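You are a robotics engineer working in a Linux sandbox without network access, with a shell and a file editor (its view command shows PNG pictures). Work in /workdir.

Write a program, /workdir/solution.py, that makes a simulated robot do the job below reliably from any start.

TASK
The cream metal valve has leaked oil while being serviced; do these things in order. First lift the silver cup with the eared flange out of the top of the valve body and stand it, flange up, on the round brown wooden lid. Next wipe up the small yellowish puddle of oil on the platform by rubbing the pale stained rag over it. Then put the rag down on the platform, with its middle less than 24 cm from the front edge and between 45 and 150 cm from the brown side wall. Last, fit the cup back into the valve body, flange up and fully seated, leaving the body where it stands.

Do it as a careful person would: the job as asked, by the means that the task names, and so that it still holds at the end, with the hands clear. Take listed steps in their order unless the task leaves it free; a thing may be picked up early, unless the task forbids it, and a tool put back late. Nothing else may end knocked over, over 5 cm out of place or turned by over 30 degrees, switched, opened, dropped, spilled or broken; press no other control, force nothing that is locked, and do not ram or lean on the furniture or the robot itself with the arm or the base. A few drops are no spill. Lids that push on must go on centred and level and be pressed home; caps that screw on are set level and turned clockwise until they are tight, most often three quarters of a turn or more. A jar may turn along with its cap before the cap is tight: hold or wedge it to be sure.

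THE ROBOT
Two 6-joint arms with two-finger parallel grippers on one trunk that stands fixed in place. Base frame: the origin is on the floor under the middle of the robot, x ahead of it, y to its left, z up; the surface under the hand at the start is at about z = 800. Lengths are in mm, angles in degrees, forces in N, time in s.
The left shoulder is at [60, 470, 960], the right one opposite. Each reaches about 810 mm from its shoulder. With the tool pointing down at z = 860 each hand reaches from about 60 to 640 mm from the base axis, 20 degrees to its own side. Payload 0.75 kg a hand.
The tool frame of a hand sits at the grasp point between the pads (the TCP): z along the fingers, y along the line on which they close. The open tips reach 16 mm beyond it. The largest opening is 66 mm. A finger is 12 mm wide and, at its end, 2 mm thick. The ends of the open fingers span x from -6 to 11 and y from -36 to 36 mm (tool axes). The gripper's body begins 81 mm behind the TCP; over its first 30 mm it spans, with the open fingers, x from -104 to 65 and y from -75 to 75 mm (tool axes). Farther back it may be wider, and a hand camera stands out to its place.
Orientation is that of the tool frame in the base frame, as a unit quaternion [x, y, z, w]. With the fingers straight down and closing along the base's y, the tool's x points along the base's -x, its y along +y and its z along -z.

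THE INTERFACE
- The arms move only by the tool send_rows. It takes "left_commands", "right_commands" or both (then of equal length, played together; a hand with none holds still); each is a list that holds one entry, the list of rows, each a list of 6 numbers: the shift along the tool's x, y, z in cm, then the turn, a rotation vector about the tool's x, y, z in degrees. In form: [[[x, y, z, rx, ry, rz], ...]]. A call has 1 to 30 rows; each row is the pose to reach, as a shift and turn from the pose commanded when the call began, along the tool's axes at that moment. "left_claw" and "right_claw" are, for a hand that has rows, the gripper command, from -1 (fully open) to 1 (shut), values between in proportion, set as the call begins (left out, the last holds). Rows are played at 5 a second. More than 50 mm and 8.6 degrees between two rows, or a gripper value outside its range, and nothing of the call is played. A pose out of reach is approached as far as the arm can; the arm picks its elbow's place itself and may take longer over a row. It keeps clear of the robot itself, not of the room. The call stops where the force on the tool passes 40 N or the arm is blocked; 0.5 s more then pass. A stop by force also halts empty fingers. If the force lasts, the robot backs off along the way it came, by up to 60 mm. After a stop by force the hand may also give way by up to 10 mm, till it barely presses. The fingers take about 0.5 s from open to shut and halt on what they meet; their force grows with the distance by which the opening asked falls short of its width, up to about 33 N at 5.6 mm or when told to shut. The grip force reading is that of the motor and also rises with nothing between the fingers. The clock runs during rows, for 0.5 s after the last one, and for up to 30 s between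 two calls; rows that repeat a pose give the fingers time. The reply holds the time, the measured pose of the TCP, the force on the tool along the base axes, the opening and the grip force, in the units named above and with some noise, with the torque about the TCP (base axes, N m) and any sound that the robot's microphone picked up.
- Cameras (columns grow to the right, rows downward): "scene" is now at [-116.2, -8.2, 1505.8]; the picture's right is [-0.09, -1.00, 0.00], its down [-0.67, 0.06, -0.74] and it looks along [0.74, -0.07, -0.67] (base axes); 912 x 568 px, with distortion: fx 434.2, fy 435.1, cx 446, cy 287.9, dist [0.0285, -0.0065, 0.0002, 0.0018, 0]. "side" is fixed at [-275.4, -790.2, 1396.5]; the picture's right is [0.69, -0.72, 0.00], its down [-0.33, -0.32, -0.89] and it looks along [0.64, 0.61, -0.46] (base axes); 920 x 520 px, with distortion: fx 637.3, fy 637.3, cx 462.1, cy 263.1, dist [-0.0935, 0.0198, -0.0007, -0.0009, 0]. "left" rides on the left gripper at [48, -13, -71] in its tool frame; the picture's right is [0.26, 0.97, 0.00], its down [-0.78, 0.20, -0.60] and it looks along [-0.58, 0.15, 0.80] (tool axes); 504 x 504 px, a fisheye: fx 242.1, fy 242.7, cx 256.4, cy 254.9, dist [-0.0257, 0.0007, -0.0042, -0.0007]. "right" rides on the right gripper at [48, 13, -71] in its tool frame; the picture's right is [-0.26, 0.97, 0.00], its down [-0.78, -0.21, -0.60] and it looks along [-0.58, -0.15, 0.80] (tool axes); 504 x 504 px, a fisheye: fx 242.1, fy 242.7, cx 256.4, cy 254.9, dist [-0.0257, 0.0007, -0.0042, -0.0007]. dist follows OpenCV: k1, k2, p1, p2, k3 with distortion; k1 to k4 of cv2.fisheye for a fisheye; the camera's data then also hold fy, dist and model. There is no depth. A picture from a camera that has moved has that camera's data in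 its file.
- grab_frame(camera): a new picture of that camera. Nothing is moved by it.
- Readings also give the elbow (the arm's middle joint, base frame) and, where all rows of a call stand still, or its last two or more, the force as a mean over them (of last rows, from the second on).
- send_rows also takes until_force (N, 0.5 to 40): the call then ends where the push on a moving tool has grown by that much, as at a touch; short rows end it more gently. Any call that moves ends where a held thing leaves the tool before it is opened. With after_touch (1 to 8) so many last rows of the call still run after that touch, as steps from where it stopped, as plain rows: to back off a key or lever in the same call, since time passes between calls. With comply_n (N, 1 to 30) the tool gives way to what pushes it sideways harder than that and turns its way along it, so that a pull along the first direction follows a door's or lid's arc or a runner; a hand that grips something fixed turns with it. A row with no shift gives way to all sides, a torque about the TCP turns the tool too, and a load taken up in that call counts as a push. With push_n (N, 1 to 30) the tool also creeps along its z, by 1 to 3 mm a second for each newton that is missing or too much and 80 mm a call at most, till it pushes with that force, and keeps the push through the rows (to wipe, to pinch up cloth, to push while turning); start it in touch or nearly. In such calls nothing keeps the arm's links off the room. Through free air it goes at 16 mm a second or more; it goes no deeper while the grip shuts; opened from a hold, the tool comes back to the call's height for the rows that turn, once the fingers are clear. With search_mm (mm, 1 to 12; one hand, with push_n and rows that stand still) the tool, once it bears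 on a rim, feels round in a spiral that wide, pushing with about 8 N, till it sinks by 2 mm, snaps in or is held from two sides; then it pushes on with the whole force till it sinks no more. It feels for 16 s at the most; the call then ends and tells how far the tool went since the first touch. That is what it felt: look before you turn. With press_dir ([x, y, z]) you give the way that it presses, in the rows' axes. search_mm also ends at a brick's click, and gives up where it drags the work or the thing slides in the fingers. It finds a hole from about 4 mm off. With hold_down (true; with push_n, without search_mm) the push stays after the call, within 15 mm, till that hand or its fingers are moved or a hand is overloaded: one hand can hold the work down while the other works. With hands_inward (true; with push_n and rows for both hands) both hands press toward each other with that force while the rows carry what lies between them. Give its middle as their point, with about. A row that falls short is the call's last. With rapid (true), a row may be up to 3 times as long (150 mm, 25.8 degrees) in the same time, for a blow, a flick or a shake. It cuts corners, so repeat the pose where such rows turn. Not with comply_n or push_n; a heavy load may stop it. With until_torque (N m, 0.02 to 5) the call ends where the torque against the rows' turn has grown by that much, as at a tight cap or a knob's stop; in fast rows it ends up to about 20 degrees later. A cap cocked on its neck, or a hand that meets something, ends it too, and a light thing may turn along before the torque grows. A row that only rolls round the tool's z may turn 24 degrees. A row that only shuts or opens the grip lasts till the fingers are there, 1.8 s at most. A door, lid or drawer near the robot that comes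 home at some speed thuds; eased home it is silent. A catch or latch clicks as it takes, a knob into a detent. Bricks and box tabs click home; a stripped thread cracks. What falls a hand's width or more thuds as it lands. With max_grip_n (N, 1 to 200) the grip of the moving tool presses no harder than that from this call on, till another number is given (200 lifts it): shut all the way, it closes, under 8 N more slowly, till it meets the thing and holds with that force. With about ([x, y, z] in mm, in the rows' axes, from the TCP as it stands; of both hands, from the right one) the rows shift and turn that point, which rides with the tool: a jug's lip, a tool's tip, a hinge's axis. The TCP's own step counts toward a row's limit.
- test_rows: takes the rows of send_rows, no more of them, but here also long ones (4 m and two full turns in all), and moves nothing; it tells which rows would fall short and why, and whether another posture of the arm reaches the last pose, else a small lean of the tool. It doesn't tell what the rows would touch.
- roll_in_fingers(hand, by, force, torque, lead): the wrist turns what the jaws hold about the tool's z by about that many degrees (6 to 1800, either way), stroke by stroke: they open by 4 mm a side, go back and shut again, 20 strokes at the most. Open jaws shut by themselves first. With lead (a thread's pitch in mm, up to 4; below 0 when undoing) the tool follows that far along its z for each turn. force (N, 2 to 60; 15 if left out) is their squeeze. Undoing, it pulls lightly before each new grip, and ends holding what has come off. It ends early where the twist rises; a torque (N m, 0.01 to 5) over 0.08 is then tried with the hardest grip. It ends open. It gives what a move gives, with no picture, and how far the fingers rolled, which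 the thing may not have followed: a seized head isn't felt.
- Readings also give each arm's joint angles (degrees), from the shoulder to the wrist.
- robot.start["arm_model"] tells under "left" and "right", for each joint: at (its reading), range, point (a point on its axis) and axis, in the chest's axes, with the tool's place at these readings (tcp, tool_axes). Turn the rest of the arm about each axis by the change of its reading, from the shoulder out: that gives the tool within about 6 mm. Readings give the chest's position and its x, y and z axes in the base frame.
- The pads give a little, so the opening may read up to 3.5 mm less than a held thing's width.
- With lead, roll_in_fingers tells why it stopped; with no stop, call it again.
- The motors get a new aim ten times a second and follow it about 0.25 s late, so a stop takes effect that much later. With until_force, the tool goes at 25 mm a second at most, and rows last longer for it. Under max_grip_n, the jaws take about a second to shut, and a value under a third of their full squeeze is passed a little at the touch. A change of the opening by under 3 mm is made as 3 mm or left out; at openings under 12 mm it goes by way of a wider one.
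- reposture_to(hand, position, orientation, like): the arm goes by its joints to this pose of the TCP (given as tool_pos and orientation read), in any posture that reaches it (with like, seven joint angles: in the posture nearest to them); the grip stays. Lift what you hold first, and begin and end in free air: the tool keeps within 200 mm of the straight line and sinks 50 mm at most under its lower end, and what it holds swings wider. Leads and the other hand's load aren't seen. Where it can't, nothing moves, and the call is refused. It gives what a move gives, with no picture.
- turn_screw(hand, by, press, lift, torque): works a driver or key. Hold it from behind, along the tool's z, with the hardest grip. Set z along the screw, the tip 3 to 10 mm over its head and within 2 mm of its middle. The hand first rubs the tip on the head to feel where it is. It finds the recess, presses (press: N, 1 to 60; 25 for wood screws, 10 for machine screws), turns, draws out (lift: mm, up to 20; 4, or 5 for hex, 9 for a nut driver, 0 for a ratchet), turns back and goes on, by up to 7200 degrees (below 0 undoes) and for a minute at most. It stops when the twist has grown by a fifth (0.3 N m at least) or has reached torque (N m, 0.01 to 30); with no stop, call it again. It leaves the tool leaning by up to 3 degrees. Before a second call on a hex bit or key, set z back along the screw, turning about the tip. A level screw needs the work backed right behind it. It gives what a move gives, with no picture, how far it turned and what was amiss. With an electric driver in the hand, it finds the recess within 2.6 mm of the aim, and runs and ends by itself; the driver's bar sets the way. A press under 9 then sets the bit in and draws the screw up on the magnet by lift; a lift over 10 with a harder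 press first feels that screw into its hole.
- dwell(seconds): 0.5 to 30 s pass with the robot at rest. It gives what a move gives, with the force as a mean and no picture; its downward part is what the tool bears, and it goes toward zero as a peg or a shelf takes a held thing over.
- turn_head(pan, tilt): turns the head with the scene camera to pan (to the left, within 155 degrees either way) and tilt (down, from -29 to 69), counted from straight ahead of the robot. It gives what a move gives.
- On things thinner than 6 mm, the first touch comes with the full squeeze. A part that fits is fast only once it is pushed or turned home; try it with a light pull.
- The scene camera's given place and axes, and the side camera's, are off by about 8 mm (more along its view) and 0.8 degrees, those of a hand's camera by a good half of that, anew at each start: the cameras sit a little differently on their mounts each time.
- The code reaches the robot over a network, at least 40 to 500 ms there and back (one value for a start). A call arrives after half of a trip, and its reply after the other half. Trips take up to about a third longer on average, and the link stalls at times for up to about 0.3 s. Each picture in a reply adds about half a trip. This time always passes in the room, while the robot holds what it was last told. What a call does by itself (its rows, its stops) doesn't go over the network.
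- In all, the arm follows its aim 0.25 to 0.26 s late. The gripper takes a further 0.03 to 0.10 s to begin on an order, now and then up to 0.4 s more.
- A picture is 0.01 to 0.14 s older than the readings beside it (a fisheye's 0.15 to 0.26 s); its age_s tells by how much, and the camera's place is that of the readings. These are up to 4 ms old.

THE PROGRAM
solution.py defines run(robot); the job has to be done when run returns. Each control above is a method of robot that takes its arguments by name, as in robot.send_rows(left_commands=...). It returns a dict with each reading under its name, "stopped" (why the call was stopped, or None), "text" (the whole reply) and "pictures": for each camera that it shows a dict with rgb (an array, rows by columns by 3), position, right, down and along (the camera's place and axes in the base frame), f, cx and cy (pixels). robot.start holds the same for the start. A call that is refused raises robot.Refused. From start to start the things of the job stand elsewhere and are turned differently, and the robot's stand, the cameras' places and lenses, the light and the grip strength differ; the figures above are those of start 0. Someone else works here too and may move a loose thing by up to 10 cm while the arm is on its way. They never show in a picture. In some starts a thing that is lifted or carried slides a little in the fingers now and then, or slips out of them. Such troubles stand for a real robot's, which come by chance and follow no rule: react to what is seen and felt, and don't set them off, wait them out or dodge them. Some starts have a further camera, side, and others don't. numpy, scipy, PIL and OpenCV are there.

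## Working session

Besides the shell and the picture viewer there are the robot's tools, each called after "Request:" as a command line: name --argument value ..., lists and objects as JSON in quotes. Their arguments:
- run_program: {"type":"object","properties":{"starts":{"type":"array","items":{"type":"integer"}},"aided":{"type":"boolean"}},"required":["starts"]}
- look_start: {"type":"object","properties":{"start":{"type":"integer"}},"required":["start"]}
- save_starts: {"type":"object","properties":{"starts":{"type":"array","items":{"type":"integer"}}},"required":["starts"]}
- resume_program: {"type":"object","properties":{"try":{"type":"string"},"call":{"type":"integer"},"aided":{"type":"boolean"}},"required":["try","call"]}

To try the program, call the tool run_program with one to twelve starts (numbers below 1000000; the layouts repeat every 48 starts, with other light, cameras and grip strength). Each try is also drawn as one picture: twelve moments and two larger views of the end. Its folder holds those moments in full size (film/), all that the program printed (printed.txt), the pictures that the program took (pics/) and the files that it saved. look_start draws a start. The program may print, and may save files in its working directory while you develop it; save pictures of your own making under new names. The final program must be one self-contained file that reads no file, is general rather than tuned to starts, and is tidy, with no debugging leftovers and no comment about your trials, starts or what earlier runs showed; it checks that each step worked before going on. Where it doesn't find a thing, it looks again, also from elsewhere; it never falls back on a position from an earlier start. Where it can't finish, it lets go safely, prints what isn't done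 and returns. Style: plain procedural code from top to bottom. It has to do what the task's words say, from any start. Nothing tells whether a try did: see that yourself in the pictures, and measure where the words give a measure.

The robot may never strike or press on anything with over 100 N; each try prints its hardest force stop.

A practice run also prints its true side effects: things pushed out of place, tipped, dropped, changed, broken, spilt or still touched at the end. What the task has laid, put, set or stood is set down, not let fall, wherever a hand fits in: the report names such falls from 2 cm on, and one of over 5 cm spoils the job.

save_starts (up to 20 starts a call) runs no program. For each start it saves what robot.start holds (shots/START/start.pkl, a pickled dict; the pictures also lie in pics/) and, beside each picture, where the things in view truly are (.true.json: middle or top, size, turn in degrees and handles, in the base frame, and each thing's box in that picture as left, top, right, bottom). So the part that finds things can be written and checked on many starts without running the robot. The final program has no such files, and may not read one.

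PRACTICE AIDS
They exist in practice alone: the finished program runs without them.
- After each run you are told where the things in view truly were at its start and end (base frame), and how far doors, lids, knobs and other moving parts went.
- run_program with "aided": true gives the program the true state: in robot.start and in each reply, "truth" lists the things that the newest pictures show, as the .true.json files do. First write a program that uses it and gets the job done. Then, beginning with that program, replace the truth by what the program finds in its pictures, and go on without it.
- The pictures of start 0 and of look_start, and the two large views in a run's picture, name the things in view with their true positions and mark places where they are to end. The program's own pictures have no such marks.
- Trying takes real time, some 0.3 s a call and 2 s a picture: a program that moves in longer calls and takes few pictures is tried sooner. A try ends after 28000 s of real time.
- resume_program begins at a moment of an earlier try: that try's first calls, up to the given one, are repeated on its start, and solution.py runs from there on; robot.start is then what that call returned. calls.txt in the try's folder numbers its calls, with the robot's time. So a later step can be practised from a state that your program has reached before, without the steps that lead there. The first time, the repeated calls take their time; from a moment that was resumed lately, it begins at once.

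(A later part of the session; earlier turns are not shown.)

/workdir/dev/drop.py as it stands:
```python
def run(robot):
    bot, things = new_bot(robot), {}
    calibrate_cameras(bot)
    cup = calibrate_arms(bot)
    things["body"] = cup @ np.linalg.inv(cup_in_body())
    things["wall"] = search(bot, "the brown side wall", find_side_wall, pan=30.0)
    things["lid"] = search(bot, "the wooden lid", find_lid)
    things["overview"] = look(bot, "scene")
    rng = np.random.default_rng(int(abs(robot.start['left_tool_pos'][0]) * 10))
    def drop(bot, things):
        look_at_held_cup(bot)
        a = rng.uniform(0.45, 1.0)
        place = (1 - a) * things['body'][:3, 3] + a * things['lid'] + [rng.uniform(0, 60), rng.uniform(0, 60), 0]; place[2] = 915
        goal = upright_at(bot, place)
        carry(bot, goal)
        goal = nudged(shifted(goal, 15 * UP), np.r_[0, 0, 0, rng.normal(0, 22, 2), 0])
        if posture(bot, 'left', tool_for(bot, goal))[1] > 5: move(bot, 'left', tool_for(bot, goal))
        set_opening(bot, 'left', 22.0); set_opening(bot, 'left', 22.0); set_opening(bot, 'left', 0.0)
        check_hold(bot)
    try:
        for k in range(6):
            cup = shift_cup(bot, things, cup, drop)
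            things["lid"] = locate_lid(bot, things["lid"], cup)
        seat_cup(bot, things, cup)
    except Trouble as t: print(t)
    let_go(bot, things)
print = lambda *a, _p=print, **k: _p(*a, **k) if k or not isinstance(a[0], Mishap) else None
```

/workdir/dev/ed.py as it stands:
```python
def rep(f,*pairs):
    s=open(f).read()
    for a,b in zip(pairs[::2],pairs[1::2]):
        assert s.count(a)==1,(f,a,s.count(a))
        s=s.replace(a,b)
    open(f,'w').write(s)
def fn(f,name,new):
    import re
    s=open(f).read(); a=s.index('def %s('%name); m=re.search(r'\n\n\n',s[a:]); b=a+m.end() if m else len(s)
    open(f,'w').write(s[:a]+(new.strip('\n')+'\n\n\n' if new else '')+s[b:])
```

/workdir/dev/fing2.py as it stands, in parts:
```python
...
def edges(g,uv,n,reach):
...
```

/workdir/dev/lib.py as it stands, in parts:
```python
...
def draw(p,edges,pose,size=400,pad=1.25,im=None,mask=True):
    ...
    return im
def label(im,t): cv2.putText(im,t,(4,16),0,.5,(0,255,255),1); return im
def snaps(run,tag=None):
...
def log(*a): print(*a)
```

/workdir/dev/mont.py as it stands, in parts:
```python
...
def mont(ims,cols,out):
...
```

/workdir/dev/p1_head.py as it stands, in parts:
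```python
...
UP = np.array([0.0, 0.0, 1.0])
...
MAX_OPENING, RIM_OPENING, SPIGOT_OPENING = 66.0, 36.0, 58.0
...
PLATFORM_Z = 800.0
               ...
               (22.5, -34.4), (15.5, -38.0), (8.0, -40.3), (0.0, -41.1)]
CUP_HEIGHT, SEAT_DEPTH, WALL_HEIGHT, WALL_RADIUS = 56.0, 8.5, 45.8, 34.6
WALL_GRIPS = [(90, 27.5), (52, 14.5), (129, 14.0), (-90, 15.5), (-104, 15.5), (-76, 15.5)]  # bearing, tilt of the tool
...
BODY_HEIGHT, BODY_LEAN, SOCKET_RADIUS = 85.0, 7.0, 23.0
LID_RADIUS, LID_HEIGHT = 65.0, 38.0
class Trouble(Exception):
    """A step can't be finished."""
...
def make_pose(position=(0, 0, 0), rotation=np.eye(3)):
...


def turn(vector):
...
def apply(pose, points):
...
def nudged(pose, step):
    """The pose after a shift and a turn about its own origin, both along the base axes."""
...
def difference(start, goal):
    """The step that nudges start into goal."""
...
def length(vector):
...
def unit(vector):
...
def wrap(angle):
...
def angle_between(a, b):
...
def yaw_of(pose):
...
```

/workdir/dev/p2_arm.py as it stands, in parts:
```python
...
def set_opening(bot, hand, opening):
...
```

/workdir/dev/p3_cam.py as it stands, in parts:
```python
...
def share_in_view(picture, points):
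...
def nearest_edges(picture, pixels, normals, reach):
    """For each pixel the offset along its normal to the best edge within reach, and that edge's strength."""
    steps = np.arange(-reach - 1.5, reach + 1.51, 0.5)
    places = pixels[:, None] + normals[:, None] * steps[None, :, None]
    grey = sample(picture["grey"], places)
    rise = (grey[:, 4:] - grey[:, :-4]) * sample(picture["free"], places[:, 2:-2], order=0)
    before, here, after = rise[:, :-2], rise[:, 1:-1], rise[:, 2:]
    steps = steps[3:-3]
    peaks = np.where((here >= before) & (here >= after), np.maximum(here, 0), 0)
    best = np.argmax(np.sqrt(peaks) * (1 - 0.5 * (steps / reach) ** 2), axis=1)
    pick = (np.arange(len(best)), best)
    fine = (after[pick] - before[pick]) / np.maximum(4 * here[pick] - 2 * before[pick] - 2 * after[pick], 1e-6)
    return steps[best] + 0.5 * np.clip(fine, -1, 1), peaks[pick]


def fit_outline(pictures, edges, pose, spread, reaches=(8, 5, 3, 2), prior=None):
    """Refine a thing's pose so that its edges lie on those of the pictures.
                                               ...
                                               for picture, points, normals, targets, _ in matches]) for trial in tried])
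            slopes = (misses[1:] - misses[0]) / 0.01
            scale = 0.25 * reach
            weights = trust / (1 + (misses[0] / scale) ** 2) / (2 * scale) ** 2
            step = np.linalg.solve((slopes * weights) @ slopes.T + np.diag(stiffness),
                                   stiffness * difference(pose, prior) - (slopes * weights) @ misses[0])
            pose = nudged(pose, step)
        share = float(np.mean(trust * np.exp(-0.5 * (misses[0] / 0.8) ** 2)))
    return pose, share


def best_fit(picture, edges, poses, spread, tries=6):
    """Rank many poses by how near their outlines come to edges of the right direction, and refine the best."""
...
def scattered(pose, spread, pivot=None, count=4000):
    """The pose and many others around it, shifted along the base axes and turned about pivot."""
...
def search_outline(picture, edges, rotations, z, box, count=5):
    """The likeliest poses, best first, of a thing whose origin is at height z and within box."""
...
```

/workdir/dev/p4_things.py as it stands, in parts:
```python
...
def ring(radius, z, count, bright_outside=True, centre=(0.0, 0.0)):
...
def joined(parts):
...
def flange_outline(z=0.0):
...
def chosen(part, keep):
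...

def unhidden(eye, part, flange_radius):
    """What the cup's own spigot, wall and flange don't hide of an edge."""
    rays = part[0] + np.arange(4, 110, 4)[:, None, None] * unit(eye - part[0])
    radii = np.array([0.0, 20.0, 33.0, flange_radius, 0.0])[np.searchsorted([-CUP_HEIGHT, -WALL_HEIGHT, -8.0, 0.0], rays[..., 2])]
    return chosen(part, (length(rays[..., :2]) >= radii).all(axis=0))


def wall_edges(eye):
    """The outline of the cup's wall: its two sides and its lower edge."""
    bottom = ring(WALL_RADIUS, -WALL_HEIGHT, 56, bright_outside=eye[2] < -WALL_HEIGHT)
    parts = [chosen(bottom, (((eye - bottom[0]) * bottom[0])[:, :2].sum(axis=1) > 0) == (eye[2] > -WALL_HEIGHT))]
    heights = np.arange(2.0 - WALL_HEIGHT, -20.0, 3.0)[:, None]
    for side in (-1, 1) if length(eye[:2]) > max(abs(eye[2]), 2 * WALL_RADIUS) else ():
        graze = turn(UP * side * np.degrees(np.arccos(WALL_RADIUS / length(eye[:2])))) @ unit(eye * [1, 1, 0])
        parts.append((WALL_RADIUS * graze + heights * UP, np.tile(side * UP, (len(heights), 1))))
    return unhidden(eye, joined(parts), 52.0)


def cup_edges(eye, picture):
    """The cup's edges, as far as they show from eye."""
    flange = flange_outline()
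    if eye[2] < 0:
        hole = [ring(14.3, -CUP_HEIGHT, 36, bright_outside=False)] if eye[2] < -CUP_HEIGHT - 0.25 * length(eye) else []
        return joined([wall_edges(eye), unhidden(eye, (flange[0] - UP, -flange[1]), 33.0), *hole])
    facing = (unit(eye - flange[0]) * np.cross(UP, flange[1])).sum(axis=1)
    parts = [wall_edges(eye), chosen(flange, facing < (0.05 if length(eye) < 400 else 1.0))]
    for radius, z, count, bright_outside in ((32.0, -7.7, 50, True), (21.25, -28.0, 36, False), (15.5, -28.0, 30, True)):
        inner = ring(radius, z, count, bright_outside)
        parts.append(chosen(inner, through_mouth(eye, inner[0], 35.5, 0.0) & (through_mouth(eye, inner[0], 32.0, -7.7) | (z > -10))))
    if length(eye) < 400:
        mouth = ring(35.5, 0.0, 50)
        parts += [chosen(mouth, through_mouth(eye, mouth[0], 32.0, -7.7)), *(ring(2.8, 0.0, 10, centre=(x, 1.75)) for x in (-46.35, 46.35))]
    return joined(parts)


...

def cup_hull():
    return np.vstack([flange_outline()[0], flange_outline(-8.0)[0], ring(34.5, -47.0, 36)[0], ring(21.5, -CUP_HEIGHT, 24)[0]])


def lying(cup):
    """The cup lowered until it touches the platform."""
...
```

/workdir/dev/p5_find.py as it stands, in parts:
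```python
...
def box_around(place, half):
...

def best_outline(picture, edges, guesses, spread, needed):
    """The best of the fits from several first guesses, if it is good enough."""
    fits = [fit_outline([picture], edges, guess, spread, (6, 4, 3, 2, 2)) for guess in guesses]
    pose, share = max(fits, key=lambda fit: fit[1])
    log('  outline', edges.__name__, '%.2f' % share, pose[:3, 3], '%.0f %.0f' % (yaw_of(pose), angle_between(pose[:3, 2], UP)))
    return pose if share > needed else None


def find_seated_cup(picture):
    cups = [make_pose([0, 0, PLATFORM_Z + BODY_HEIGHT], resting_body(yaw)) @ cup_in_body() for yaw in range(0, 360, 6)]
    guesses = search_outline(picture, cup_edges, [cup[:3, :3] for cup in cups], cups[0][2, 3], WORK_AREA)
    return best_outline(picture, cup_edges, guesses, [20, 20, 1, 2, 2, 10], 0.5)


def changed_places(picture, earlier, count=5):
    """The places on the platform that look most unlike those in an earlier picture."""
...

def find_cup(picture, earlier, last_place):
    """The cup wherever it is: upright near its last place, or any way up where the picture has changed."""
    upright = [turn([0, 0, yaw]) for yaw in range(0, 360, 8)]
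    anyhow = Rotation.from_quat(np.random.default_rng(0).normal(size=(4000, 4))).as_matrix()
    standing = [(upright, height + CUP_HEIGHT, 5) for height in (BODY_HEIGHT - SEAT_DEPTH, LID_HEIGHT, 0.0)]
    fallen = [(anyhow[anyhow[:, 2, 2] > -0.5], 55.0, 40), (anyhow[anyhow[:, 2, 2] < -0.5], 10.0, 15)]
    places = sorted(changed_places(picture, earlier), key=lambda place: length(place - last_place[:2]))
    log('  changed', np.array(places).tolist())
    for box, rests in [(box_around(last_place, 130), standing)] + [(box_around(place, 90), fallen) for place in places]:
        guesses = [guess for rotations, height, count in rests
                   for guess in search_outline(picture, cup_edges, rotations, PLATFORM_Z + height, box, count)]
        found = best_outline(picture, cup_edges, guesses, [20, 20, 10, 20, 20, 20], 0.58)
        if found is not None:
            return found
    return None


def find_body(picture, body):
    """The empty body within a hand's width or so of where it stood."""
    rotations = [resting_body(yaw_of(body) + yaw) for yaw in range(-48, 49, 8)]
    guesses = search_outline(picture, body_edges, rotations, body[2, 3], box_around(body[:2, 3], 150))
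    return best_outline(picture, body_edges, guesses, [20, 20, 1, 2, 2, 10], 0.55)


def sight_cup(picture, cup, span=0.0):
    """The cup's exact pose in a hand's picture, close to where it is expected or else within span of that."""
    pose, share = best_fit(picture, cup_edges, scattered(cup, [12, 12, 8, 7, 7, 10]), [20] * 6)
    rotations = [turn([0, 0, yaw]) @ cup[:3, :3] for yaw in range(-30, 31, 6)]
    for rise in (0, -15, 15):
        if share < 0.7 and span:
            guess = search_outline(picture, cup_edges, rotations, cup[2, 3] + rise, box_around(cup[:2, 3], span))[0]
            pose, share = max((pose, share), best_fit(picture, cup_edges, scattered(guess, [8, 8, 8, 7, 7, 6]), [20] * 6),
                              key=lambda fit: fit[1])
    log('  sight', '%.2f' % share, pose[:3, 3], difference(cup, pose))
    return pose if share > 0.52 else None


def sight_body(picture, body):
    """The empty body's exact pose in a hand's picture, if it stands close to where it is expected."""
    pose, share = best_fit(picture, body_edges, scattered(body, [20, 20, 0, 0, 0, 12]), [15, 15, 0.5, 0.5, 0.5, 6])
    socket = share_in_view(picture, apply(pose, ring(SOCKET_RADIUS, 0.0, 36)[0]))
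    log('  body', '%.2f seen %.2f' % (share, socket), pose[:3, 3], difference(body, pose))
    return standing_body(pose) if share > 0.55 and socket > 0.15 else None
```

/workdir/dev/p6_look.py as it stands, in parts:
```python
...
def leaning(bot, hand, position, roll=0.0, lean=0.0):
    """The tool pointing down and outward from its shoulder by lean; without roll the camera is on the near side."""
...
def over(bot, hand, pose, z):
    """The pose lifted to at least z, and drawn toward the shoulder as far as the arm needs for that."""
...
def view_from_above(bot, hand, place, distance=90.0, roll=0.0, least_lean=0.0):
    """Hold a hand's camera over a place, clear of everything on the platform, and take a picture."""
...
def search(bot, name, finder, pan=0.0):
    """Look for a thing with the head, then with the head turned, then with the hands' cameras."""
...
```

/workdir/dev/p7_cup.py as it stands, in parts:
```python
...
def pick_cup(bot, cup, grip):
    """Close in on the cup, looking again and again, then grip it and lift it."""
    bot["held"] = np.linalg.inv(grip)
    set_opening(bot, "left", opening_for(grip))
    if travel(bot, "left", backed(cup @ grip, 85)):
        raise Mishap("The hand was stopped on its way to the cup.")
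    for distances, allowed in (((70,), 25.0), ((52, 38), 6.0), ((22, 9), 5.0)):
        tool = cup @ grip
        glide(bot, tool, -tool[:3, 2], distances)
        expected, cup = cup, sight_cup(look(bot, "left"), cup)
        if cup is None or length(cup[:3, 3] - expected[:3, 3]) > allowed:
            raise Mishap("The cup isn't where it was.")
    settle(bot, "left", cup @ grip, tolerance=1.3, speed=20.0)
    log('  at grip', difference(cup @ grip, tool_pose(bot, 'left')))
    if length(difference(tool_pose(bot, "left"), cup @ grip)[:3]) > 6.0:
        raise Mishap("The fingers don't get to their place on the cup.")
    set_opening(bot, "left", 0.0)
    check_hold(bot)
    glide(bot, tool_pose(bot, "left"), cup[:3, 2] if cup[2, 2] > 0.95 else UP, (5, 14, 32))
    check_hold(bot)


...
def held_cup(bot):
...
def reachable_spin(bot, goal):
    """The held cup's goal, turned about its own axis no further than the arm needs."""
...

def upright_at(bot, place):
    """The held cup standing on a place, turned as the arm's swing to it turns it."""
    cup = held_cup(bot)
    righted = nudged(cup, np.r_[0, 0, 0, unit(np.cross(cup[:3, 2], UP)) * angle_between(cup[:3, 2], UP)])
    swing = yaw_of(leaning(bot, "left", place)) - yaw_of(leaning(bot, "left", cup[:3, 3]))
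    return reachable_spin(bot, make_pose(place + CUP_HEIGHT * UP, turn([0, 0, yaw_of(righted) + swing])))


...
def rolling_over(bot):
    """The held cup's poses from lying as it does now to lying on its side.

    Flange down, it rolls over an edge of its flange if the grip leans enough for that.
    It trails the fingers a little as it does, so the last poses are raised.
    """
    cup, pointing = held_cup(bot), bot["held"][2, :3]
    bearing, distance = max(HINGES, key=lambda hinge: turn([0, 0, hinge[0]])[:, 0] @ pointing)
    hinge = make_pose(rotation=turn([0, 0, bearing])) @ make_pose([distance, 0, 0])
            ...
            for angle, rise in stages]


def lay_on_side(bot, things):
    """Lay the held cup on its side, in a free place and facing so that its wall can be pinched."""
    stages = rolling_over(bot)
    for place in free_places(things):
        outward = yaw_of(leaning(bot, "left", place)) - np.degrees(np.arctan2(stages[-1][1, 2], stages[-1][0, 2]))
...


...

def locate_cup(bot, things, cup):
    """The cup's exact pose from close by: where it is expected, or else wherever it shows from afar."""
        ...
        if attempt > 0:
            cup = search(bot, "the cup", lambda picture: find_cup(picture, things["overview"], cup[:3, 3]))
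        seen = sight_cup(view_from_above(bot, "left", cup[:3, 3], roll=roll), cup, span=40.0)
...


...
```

View /workdir/dev/m.png

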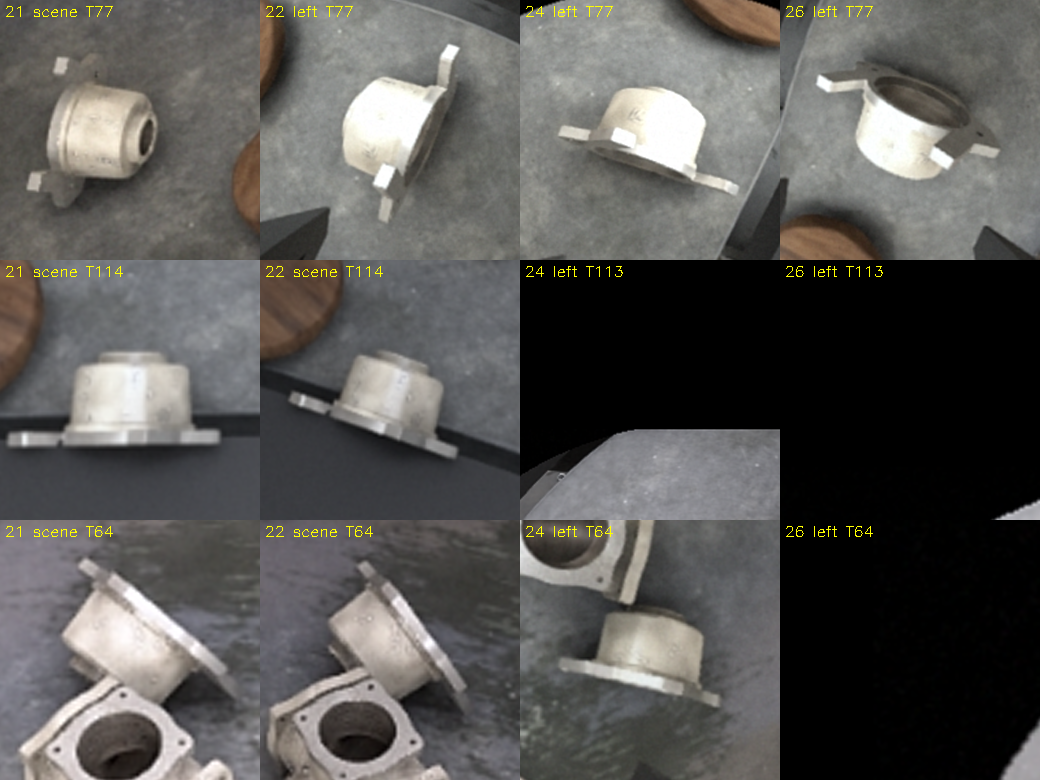

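```bash
cd /workdir/dev; python3 - <<'E'
from ed import *
fn('p4_things.py','unhidden','''
def in_silhouette(eye, part, flange_radius):
    """The stretches of an edge that have none of the cup's spigot, wall or flange before or behind them."""
    rays = part[0] + np.r_[-80:0:4, 4:110:4][:, None, None] * unit(eye - part[0])
    levels = np.searchsorted([1.0 - CUP_HEIGHT, 1.0 - WALL_HEIGHT, -FLANGE_HEIGHT, 0.0], rays[..., 2])
    return chosen(part, (length(rays[..., :2]) >= np.array([0.0, 20.0, 33.0, flange_radius, 0.0])[levels]).all(axis=0))
''')
fn('p4_things.py','wall_edges','''
def wall_edges(eye):
    """The outline of the cup's wall and spigot."""
    parts = []
    for radius, z, count in ((WALL_RADIUS, -WALL_HEIGHT, 56), (SPIGOT_RADIUS, -CUP_HEIGHT, 36)):
        end = ring(radius, z, count, bright_outside=eye[2] < z)
        parts.append(chosen(end, (((eye - end[0]) * end[0])[:, :2].sum(axis=1) > 0) == (eye[2] > z)))
    heights = np.arange(2.0 - WALL_HEIGHT, -16.0, 2.0)[:, None]
    for side in (-1, 1) if length(eye[:2]) > max(abs(eye[2]), 2 * WALL_RADIUS) else ():
        graze = turn(UP * side * np.degrees(np.arccos(WALL_RADIUS / length(eye[:2])))) @ unit(eye * [1, 1, 0])
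        parts.append((WALL_RADIUS * graze + heights * UP, np.tile(side * UP, (len(heights), 1))))
    return in_silhouette(eye, joined(parts), 50.0)


def flange_edges(eye):
    """The outline of the flange. Seen from close above, only the sharp edges of its top count."""
    points, tangents = flange_outline()
    facing = (unit(eye - points) * np.cross(UP, tangents)).sum(axis=1) > 0.05
    if length(eye) < 400 and eye[2] > 0.4 * length(eye):
        return chosen((points, tangents), ~facing)
    top = chosen((points, np.sign(eye[2]) * tangents), facing == (eye[2] < 0))
    under = chosen((points - FLANGE_HEIGHT * UP, np.sign(eye[2] + FLANGE_HEIGHT) * tangents), facing == (eye[2] > -FLANGE_HEIGHT))
    return in_silhouette(eye, joined([top, under]), 33.0)
''')
s=open('p4_things.py').read(); a=s.index('    flange = flange_outline()\n'); b=s.index('    for radius, z, count, bright_outside')
open('p4_things.py','w').write(s[:a]+'''    parts = [wall_edges(eye), flange_edges(eye)]
    if eye[2] < -CUP_HEIGHT - 0.2 * length(eye):
        parts.append(ring(14.3, -CUP_HEIGHT, 36, bright_outside=False))
    if eye[2] < 0.1 * length(eye):
        return joined(parts)
'''+s[b:].replace('ring(34.5, -47.0, 36)[0], ring(21.5, -CUP_HEIGHT, 24)[0]','\n                      ring(WALL_RADIUS, -WALL_HEIGHT, 36)[0], ring(SPIGOT_RADIUS, -CUP_HEIGHT, 24)[0]').replace('(-8.0)[0], \n','(-FLANGE_HEIGHT)[0],\n'))
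rep('p1_head.py','CUP_HEIGHT, SEAT_DEPTH, WALL_HEIGHT, WALL_RADIUS = 56.0, 8.5, 45.8, 34.6','CUP_HEIGHT, WALL_HEIGHT, FLANGE_HEIGHT, SEAT_DEPTH = 56.0, 45.8, 7.0, 8.5\nWALL_RADIUS, SPIGOT_RADIUS = 34.6, 21.0')
E
cat > t9.py <<'E'
from lib import *
import lib
anyhow = Rotation.from_quat(np.random.default_rng(0).normal(size=(4000, 4))).as_matrix()
ims=[]
for run,ns in (('024_start15',(21,22,26)),('024_start18',(21,)),('024_start20',(21,24)),('020_start19',(30,)),('022_start19',(2,))):
    S=snaps(run)
    for n in ns:
        p=S[n]; c=np.array(p['truth']['flanged cup']['centre']); t=time.time()
        G=[g for R,h,k in [(anyhow[anyhow[:, 2, 2] > -0.5], 50.0, 40), (anyhow[anyhow[:, 2, 2] < -0.5], 10.0, 15)] for g in search_outline(p,cup_edges,R,800+h,box_around(c+[20,20,0],90),k)]
        F=[fit_outline([p],cup_edges,g,[20,20,10,20,20,20],(6,4,3,2,2)) for g in G]
        k=np.argsort([-f[1] for f in F]); pose,sh=F[k[0]]
        pose2,sh2=best_fit(p,cup_edges,scattered(pose,[4,4,8,8,8,8]),[20]*6)
        o=[]
        for lib.FLANGE_HEIGHT in (5.,6.,8.,7.): o.append(fit_outline([p],cup_edges,pose2,[20]*6,(3,2,2))[1])
        print(n,'%.0fs'%(time.time()-t),np.array([F[i][1] for i in k[:4]]),'%.2f'%sh2,apply(pose2,-28*UP)-c,'%.0f'%angle_between(pose2[:3,2],UP),'%.0f'%wrap(yaw_of(pose2)-p['truth']['flanged cup']['yaw']),np.array(o))
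        ims.append(label(draw(p,cup_edges,pose2,300),'%.2f'%sh2))
mont(ims,4,'m.png')
E
python3 t9.py
```

```text
21 13s [0.46 0.41 0.41 0.39] 0.45 [-6.59 12.19  4.1 ] 78 -175 [0.45 0.45 0.45 0.45]
22 11s [0.37 0.37 0.36 0.35] 0.35 [ 4.26 -6.61 13.02] 89 -177 [0.33 0.33 0.36 0.34]
26 10s [0.34 0.33 0.31 0.3 ] 0.41 [-54.35 -46.16  15.03] 111 -178 [0.33 0.34 0.38 0.4 ]
21 8s [0.64 0.63 0.62 0.62] 0.64 [-14.   -12.2   18.39] 114 -138 [0.52 0.57 0.68 0.63]
21 9s [0.6  0.57 0.55 0.54] 0.59 [-19.47  -8.17  14.48] 59 -18 [0.56 0.58 0.61 0.59]
24 9s [0.59 0.57 0.56 0.52] 0.64 [-3.01  1.11  4.4 ] 65 -52 [0.57 0.58 0.65 0.63]
30 8s [0.63 0.51 0.5  0.49] 0.70 [  4.23   7.24 -27.08] 178 1 [0.73 0.72 0.68 0.7 ]
2 8s [0.82 0.78 0.73 0.69] 0.82 [-2.95 -7.29  1.95] 180 -1 [0.84 0.83 0.81 0.82]
```

View /workdir/dev/m.png

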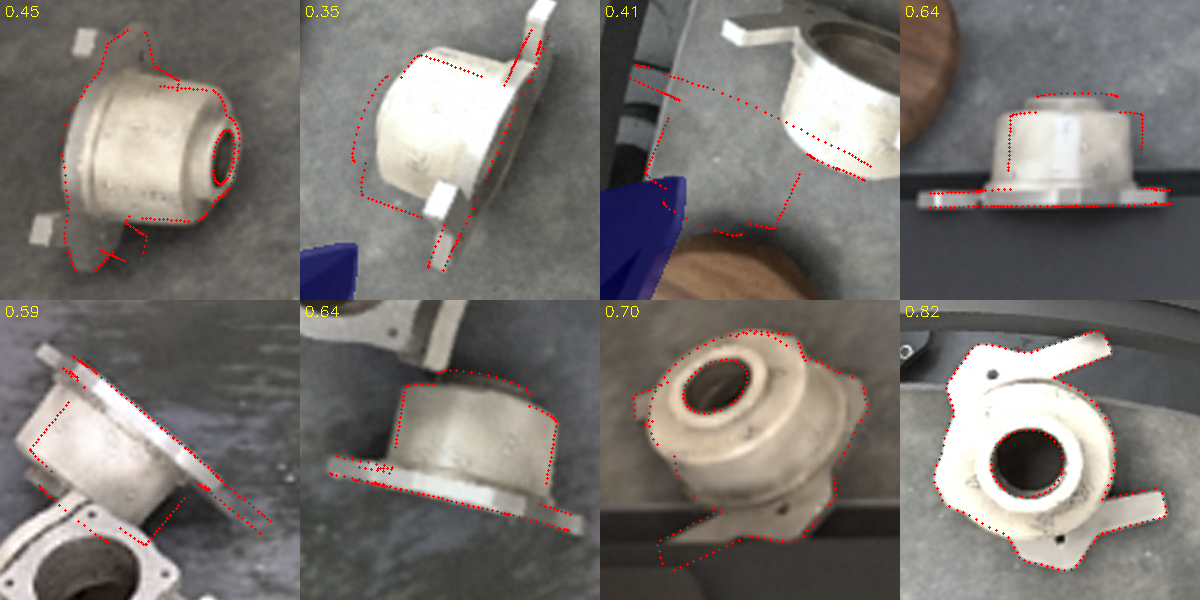

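```bash
cd /workdir/dev; python3 - <<'E'
from ed import *
rep('p1_head.py','45.8, 7.0, 8.5','45.8, 7.7, 8.5')
rep('p4_things.py','''    return in_silhouette(eye, joined([top, under]), 33.0)''','''    stride = 1 if abs(eye[2]) > 0.6 * length(eye) else 2 if abs(eye[2]) > 0.45 * length(eye) else 4
    return in_silhouette(eye, chosen(joined([top, under]), slice(0, None, stride)), 33.0)''','only the sharp edges of its top count."""','only its top\'s sharp edges count; seen edge on, fewer points."""')
rep('p3_cam.py','''    before, here, after = rise''','''    rise = np.maximum(rise, -picture.get("reversed_weight", 0.0) * rise)
    before, here, after = rise''')
fn('p5_find.py','sight_cup','''
def sight_cup(picture, cup, span=0.0):
    """The cup's exact pose in a hand's picture, close to where it is expected or else within span of that."""
    rotations = [turn([0, 0, yaw]) @ cup[:3, :3] for yaw in range(-30, 31, 6)]
    on_side = abs(cup[2, 2]) < 0.9
    if on_side:  # its flange may mirror the dark platform, and its spin is hard to tell from afar
        picture = {**picture, "reversed_weight": 0.6}
        rotations = [rotation @ turn([0, 0, spin]) for rotation in rotations[3:8] for spin in range(0, 360, 8)]
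    fits = [best_fit(picture, cup_edges, scattered(cup, [12, 12, 8, 7, 7, 10]), [20] * 6)]
    for rise in (0, -15, 15) if span and (on_side or fits[0][1] < 0.7) else ():
        for guess in search_outline(picture, cup_edges, rotations, cup[2, 3] + rise, box_around(cup[:2, 3], span), 2):
            fits.append(best_fit(picture, cup_edges, scattered(guess, [8, 8, 8, 7, 7, 6]), [20] * 6))
    pose, share = max(fits, key=lambda fit: fit[1])
    for spin in range(10, 360, 10) if span and on_side else ():
        fits.append(fit_outline([picture], cup_edges, pose @ make_pose(rotation=turn([0, 0, spin])), [20] * 6, (8, 5, 3, 2, 2)))
    pose, share = max(fits, key=lambda fit: fit[1])
    log('  sight', '%.2f' % share, pose[:3, 3], difference(cup, pose))
    return pose if share > 0.52 else None
''')
fn('p5_find.py','find_cup','''
def find_cup(picture, earlier, last_place):
    """The cup wherever it is: upright near its last place, or any way up where the picture has changed."""
    upright = [turn([0, 0, yaw]) for yaw in range(0, 360, 8)]
    anyhow = Rotation.from_quat(np.random.default_rng(0).normal(size=(4000, 4))).as_matrix()
    standing = [(upright, height + CUP_HEIGHT, 5) for height in (BODY_HEIGHT - SEAT_DEPTH, LID_HEIGHT, 0.0)]
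    fallen = [(anyhow[anyhow[:, 2, 2] > -0.5], 50.0, 50), (anyhow[anyhow[:, 2, 2] < -0.5], 10.0, 15)]
    places = sorted(changed_places(picture, earlier), key=lambda place: length(place - last_place[:2]))
    best, best_share = None, 0.52
    for box, rests in [(box_around(last_place, 130), standing)] + [(box_around(place, 90), standing + fallen) for place in places]:
        guesses = [guess for rotations, height, count in rests
                   for guess in search_outline(picture, cup_edges, rotations, PLATFORM_Z + height, box, count)]
        pose, share = best_outline(picture, cup_edges, guesses, [20, 20, 5, 20, 20, 20])
        if share > best_share:
            best, best_share = pose, share
        if share > 0.7:
            break
    return best
''')
rep('p5_find.py','guesses, spread, needed):\n    """The best of the fits from several first guesses, if it is good enough."""','guesses, spread):\n    """The best of the fits from several first guesses."""','    return pose if share > needed else None','    return pose, share',
 '    return best_outline(picture, cup_edges, guesses, [20, 20, 1, 2, 2, 10], 0.5)','    pose, share = best_outline(picture, cup_edges, guesses, [20, 20, 1, 2, 2, 10])\n    return pose if share > 0.5 else None',
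 '    return best_outline(picture, body_edges, guesses, [20, 20, 1, 2, 2, 10], 0.55)','    pose, share = best_outline(picture, body_edges, guesses, [20, 20, 1, 2, 2, 10])\n    return pose if share > 0.55 else None')
fn('p7_cup.py','locate_cup','''
def view_into_cup(bot, cup):
    """A picture from the left hand of the cup from above, and from the side of its mouth if it has fallen over."""
    if abs(cup[2, 2]) > 0.9:
        return view_from_above(bot, "left", cup[:3, 3])
    place = cup[:3, 3] + [110.0, 110.0, 0.0] * cup[:3, 2]
    roll = wrap(np.degrees(np.arctan2(cup[1, 2], cup[0, 2])) - yaw_of(leaning(bot, "left", place)))
    return view_from_above(bot, "left", place, roll=np.clip(roll, -150.0, 150.0))


def locate_cup(bot, things, cup):
    """The cup's exact pose from close by: where it is expected, or else wherever it shows from afar."""
    set_opening(bot, "left", MAX_OPENING)
    for pan in (None, 0.0, 15.0, -15.0):
        if pan is not None:
            cup = search(bot, "the cup", lambda picture: find_cup(picture, things["overview"], cup[:3, 3]), pan)
        picture = view_into_cup(bot, cup)
        seen = sight_cup(picture, cup, span=40.0)
        if seen is None and pan is not None:
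            guess = find_cup(picture, things["overview"], cup[:3, 3])
            seen = None if guess is None else sight_cup(view_into_cup(bot, guess), guess, span=40.0)
        if seen is not None:
            return seen
    raise Trouble("the cup can't be made out from close by")
''')
fn('p7_cup.py','upright_at','''
def righted(cup, tilt=0.0):
    """The cup turned the shortest way until its axis is tilted by so much."""
    return nudged(cup, np.r_[0, 0, 0, unit(np.cross(cup[:3, 2], UP)) * (angle_between(cup[:3, 2], UP) - tilt)])


def upright_at(bot, place):
    """The held cup standing on a place, turned as the arm's swing to it turns it."""
    cup = righted(held_cup(bot))
    swing = yaw_of(leaning(bot, "left", place)) - yaw_of(leaning(bot, "left", cup[:3, 3]))
    return reachable_spin(bot, make_pose(place + CUP_HEIGHT * UP, turn([0, 0, yaw_of(cup) + swing])))
''')
rep('p7_cup.py','    stages = rolling_over(bot)\n','    stages = rolling_over(bot) if held_cup(bot)[2, 2] < -0.5 else [lying(righted(held_cup(bot), 72.0))]\n','''The held cup's poses from lying as it does now to lying on its side.

    Flange down, it rolls over an edge of its flange if the grip leans enough for that.
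    It trails the fingers a little as it does, so the last poses are raised.''','''The held cup's poses as it rolls over an edge of its flange onto its side, if the grip leans enough for that.

    It trails the fingers a little as it rolls, so the last poses are raised.''')
E
cat > t9.py <<'E'
import lib
from lib import *
o=[]
lib.log=lambda *a: o.append(a[2] if 'outline' in a[0] else a[1])
for run,ns in (('024_start15',(21,22,26)),('024_start18',(21,)),('024_start20',(21,24)),('020_start19',(30,)),('020_start4',(34,))):
    S=snaps(run); e=[p for p in S if p['camera']=='scene' and p['n']<16][-1]
    for n in ns:
        p=S[n]; t=p['truth']['flanged cup']; o.clear(); c=find_cup(p,e,np.array([350,100.]))
        if c is not None and p['camera']!='scene': c2=sight_cup(p,c,40); c=c if c2 is None else c2
        print(run,n,*o,*(() if c is None else (apply(c,-28*UP)-t['centre'],'%.0f/%d'%(angle_between(c[:3,2],UP),t['tilt']),'%.0f'%wrap(yaw_of(c)-t['yaw']))))
E
python3 t9.py
```

```text
024_start15 21 0.29 0.47 0.48 0.46 0.56 0.58 [-7.62  9.72  7.38] 79/77 -1
024_start15 22 0.30 0.26 0.30 0.30 0.26 0.26
024_start15 26 0.40 0.40 0.31 0.50 0.30 0.45
024_start18 21 0.35 0.51 0.53 0.54 0.41 0.38 [239.34 -19.66  19.13] 107/114 -117
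024_start20 21 0.33 0.53 0.52 0.45 0.44 0.44 [-83.62  -1.48   4.37] 69/64 0
024_start20 24 0.20 0.43 0.41 0.42 0.43 0.40
020_start19 30 0.30 0.51 0.49 0.47 0.46 0.55 [-16.91 -17.09   8.31] 179/180 -2
020_start4 34 0.38 0.51 0.79 [-10.77  -0.59   0.33] 77/77 -0
```

```bash
cd /workdir/dev; cat > t15.py <<'E'
import lib
from lib import *
ims=[];TP={}
for run,ns in (('024_start15',(21,22,24,26)),('024_start18',(21,)),('024_start20',(21,24)),('020_start4',(37,))):
    S=snaps(run)
    for n in ns:
        p={**S[n],'reversed_weight':.6}; t=p['truth']['flanged cup']; F=[]
        for way in range(0,360,6):
            R=turn(turn([0,0,way])@[t['tilt'],0,0]); R=turn([0,0,t['yaw']-yaw_of(R)])@R
            F.append(fit_outline([p],cup_edges,make_pose(np.array(t['centre'])+28*R[:,2]-[4,3,0],R),[8,8,3,2,2,2],(10,6,4,3,2,2)))
        pose,sh=max(F,key=lambda f:f[1]); TP[run,n]=pose
        ims.append(label(draw(p,cup_edges,pose,330,1.1),'%.2f %.2f'%(sh,fit_outline([S[n]],cup_edges,pose,[8,8,3,2,2,2],(2,))[1])))
mont(ims,4,'m.png'); pickle.dump(TP,open('/tmp/tp.pkl','wb'))
E
python3 t15.py
```

```text
(no output)
```

View /workdir/dev/m.png

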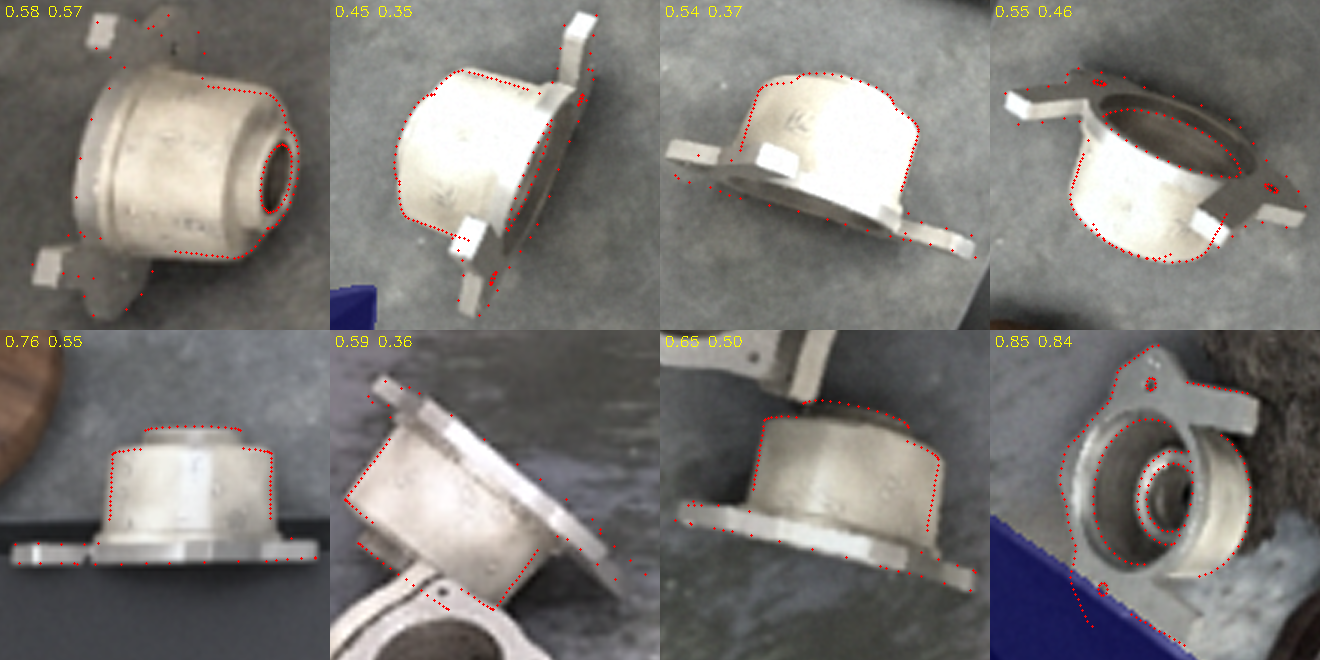

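```bash
cd /workdir/dev; python3 - <<'E'
from ed import *
rep('p4_things.py','parts.append((WALL_RADIUS * graze + heights * UP, np.tile(side * UP, (len(heights), 1))))','parts.append((np.linspace(35.5 * graze - 43 * UP, 36.8 * graze - 15 * UP, 15), np.tile(-side * UP, (15, 1))))',
 '    heights = np.arange(2.0 - WALL_HEIGHT, -16.0, 2.0)[:, None]\n','',
 '''    if length(eye) < 400:
        mouth''','''    if length(eye) < 400 and eye[2] > 0.4 * length(eye):
        mouth''')
E
python3 t9.py
```

```text
024_start15 21 0.29 0.67 0.67 0.54 0.66 0.69 [-9.12  8.21  9.59] 78/77 -3
024_start15 22 0.32 0.34 0.42 0.62 0.24 0.33 0.68 [-1.51 -0.37  1.13] 77/77 -2
024_start15 26 0.35 0.51 0.34 0.49 0.49 0.54 0.53 [ 421.97 -814.17    1.63] 17/77 14
024_start18 21 0.35 0.44 0.85 [-15.05  -5.66  19.12] 114/114 1
024_start20 21 0.33 0.58 0.73 [-1.09  1.38  1.98] 60/64 -48
024_start20 24 0.20 0.50 0.81 0.88 [-3.83  0.76  5.68] 65/64 -8
020_start19 30 0.30 0.53 0.52 0.47 0.60 0.54 [ 240.83 -687.74    9.29] 58/180 83
020_start4 34 0.38 0.56 0.80 [-10.48  -0.55   0.08] 77/77 -0
```

```bash
cd /workdir/dev; python3 - <<'E'
from ed import *
fn('p5_find.py','find_cup','''
def find_cup(picture, earlier, last_place, ruled_out):
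    """The cup wherever it is: upright near its last place, or any way up where the picture has changed.

    What looks like a fallen cup at one of the places that are ruled out is passed over.
    """
    upright = [turn([0, 0, yaw]) for yaw in range(0, 360, 8)]
    anyhow = Rotation.from_quat(np.random.default_rng(0).normal(size=(3500, 4))).as_matrix()
    standing = [(upright, height + CUP_HEIGHT, 5) for height in (BODY_HEIGHT - SEAT_DEPTH, LID_HEIGHT, 0.0)]
    fallen = [(anyhow[anyhow[:, 2, 2] > -0.4], 50.0, 50), (anyhow[anyhow[:, 2, 2] < -0.4], 20.0, 15)]
    fallen += [(np.array(upright) @ turn([180, 0, 0]), height, 5) for height in (LID_HEIGHT, 0.0)]
    places = sorted(changed_places(picture, earlier), key=lambda place: length(place - last_place[:2]))
    eye = picture["pose"][:3, 3]
    best, best_evidence = None, 2.6
    for box, rests in [(box_around(last_place, 130), standing)] + [(box_around(place, 90), standing + fallen) for place in places]:
        for rotations, height, count in rests:
            for guess in search_outline(picture, cup_edges, rotations, PLATFORM_Z + height, box, count):
                cup, share = fit_outline([picture], cup_edges, guess, [20, 20, 10, 20, 20, 20], (6, 4, 3, 2, 2))
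                points = apply(cup, cup_edges(apply(np.linalg.inv(cup), eye), picture)[0])
                evidence = (share - 0.3) * np.sqrt(len(points)) * share_in_view(picture, points)
                beside = length(np.cross(ruled_out - eye, unit(cup_middle(cup) - eye))).min()
                if evidence > best_evidence and (beside > 55.0 or cup[2, 2] > 0.9):
                    best, best_evidence = cup, evidence
        log('  find', '%.1f' % best_evidence, None if best is None else (cup_middle(best), round(angle_between(best[:3, 2], UP))))
        if best_evidence > 4.2:
            break
    return best
''')
fn('p5_find.py','best_outline','''
def find_by_outline(picture, edges, rotations, z, box, needed):
    """The best fit of a thing that stands within box, if it is good enough."""
    fits = [fit_outline([picture], edges, guess, [20, 20, 1, 2, 2, 10], (4, 3, 2, 2))
            for guess in search_outline(picture, edges, rotations, z, box)]
    pose, share = max(fits, key=lambda fit: fit[1])
    log('  outline', edges.__name__, '%.2f' % share, pose[:3, 3], '%.0f' % yaw_of(pose))
    return pose if share > needed else None
''')
s=open('p5_find.py').read()
import re
s,n=re.subn(r'    guesses = search_outline\((.*)\)\n    pose, share = best_outline.*\n    return pose if share > ([\d.]+) else None',r'    return find_by_outline(\1, \2)',s); assert n==2
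open('p5_find.py','w').write(s)
rep('p4_things.py','def cup_hull','def cup_middle(cup):\n    return apply(cup, -0.5 * CUP_HEIGHT * UP)\n\n\ndef cup_hull')
fn('p7_cup.py','locate_cup','''
def locate_cup(bot, things, cup):
    """The cup's exact pose from close by: where it is expected, or else wherever it shows from afar."""
    set_opening(bot, "left", MAX_OPENING)
    last_place, ruled_out = cup[:3, 3], [apply(things["body"], -0.5 * BODY_HEIGHT * UP)]
    for attempt, pan in enumerate((0.0, 0.0, 15.0, -15.0, 0.0)):
        if attempt > 0:
            cup = search(bot, "the cup", lambda picture: find_cup(picture, things["overview"], last_place, ruled_out), pan)
        seen = sight_cup(view_into_cup(bot, cup, 25.0 * (attempt == 2)), cup, span=40.0)
        if seen is not None:
            return seen
        if attempt > 1:
            ruled_out.append(cup_middle(cup))
    raise Trouble("the cup can't be made out from close by")
''')
rep('p7_cup.py','def view_into_cup(bot, cup):','def view_into_cup(bot, cup, lean):','"left", cup[:3, 3])\n    place','"left", cup[:3, 3], least_lean=lean)\n    place','150.0, 150.0))','150.0, 150.0), least_lean=lean)')
E
sed -i "s/c=find_cup(p,e,np.array(\[350,100.\]))/c=find_cup(p,e,np.array([350,100.]),[apply(L(run,'s%03d'%n)['things']['body'],-42*UP)])/" t9.py; python3 t9.py; for s in 15 18 20; do grep -n turn_head ../runs/024_start$s/calls.txt | sed -n 4p; done;  grep -n turn_head ../runs/020_start4/calls.txt | sed -n 9p
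```

```text
024_start15 21 2.6 2.6 2.6 2.6 4.4 [-13.63   3.73  15.67] 78/77 23
024_start15 22 2.6 2.6 2.6 2.8 2.8 2.8 0.68 [-1.51 -0.37  1.13] 77/77 -1
024_start15 26 2.6 2.6 2.6 2.6 2.6 2.6
024_start18 21 2.6 2.6 5.2 [-5.3  -1.57 -0.5 ] 114/114 -133
024_start20 21 2.6 2.7 4.1 4.1 4.1 4.1 [-4.49  0.73  5.62] 60/64 -48
024_start20 24 2.6 2.6 4.8 0.88 [-3.26  0.83  4.62] 65/64 -41
020_start19 30 2.6 2.6 2.6 2.6 2.9 4.9 [  0.3    2.54 -20.16] 178/180 2
020_start4 34 2.6 2.6 7.4 [-9.62 -0.43 -0.68] 77/77 -0
94:94 188.6 s turn_head
95:95 208.7 s turn_head
96:96 198.0 s turn_head
154:154 308.3 s turn_head
```

```bash
cd /workdir/dev; sed -i 's/for k in range(6)/for k in range(4)/' drop.py; ./mk drop.py
```

```text
(no output)
```

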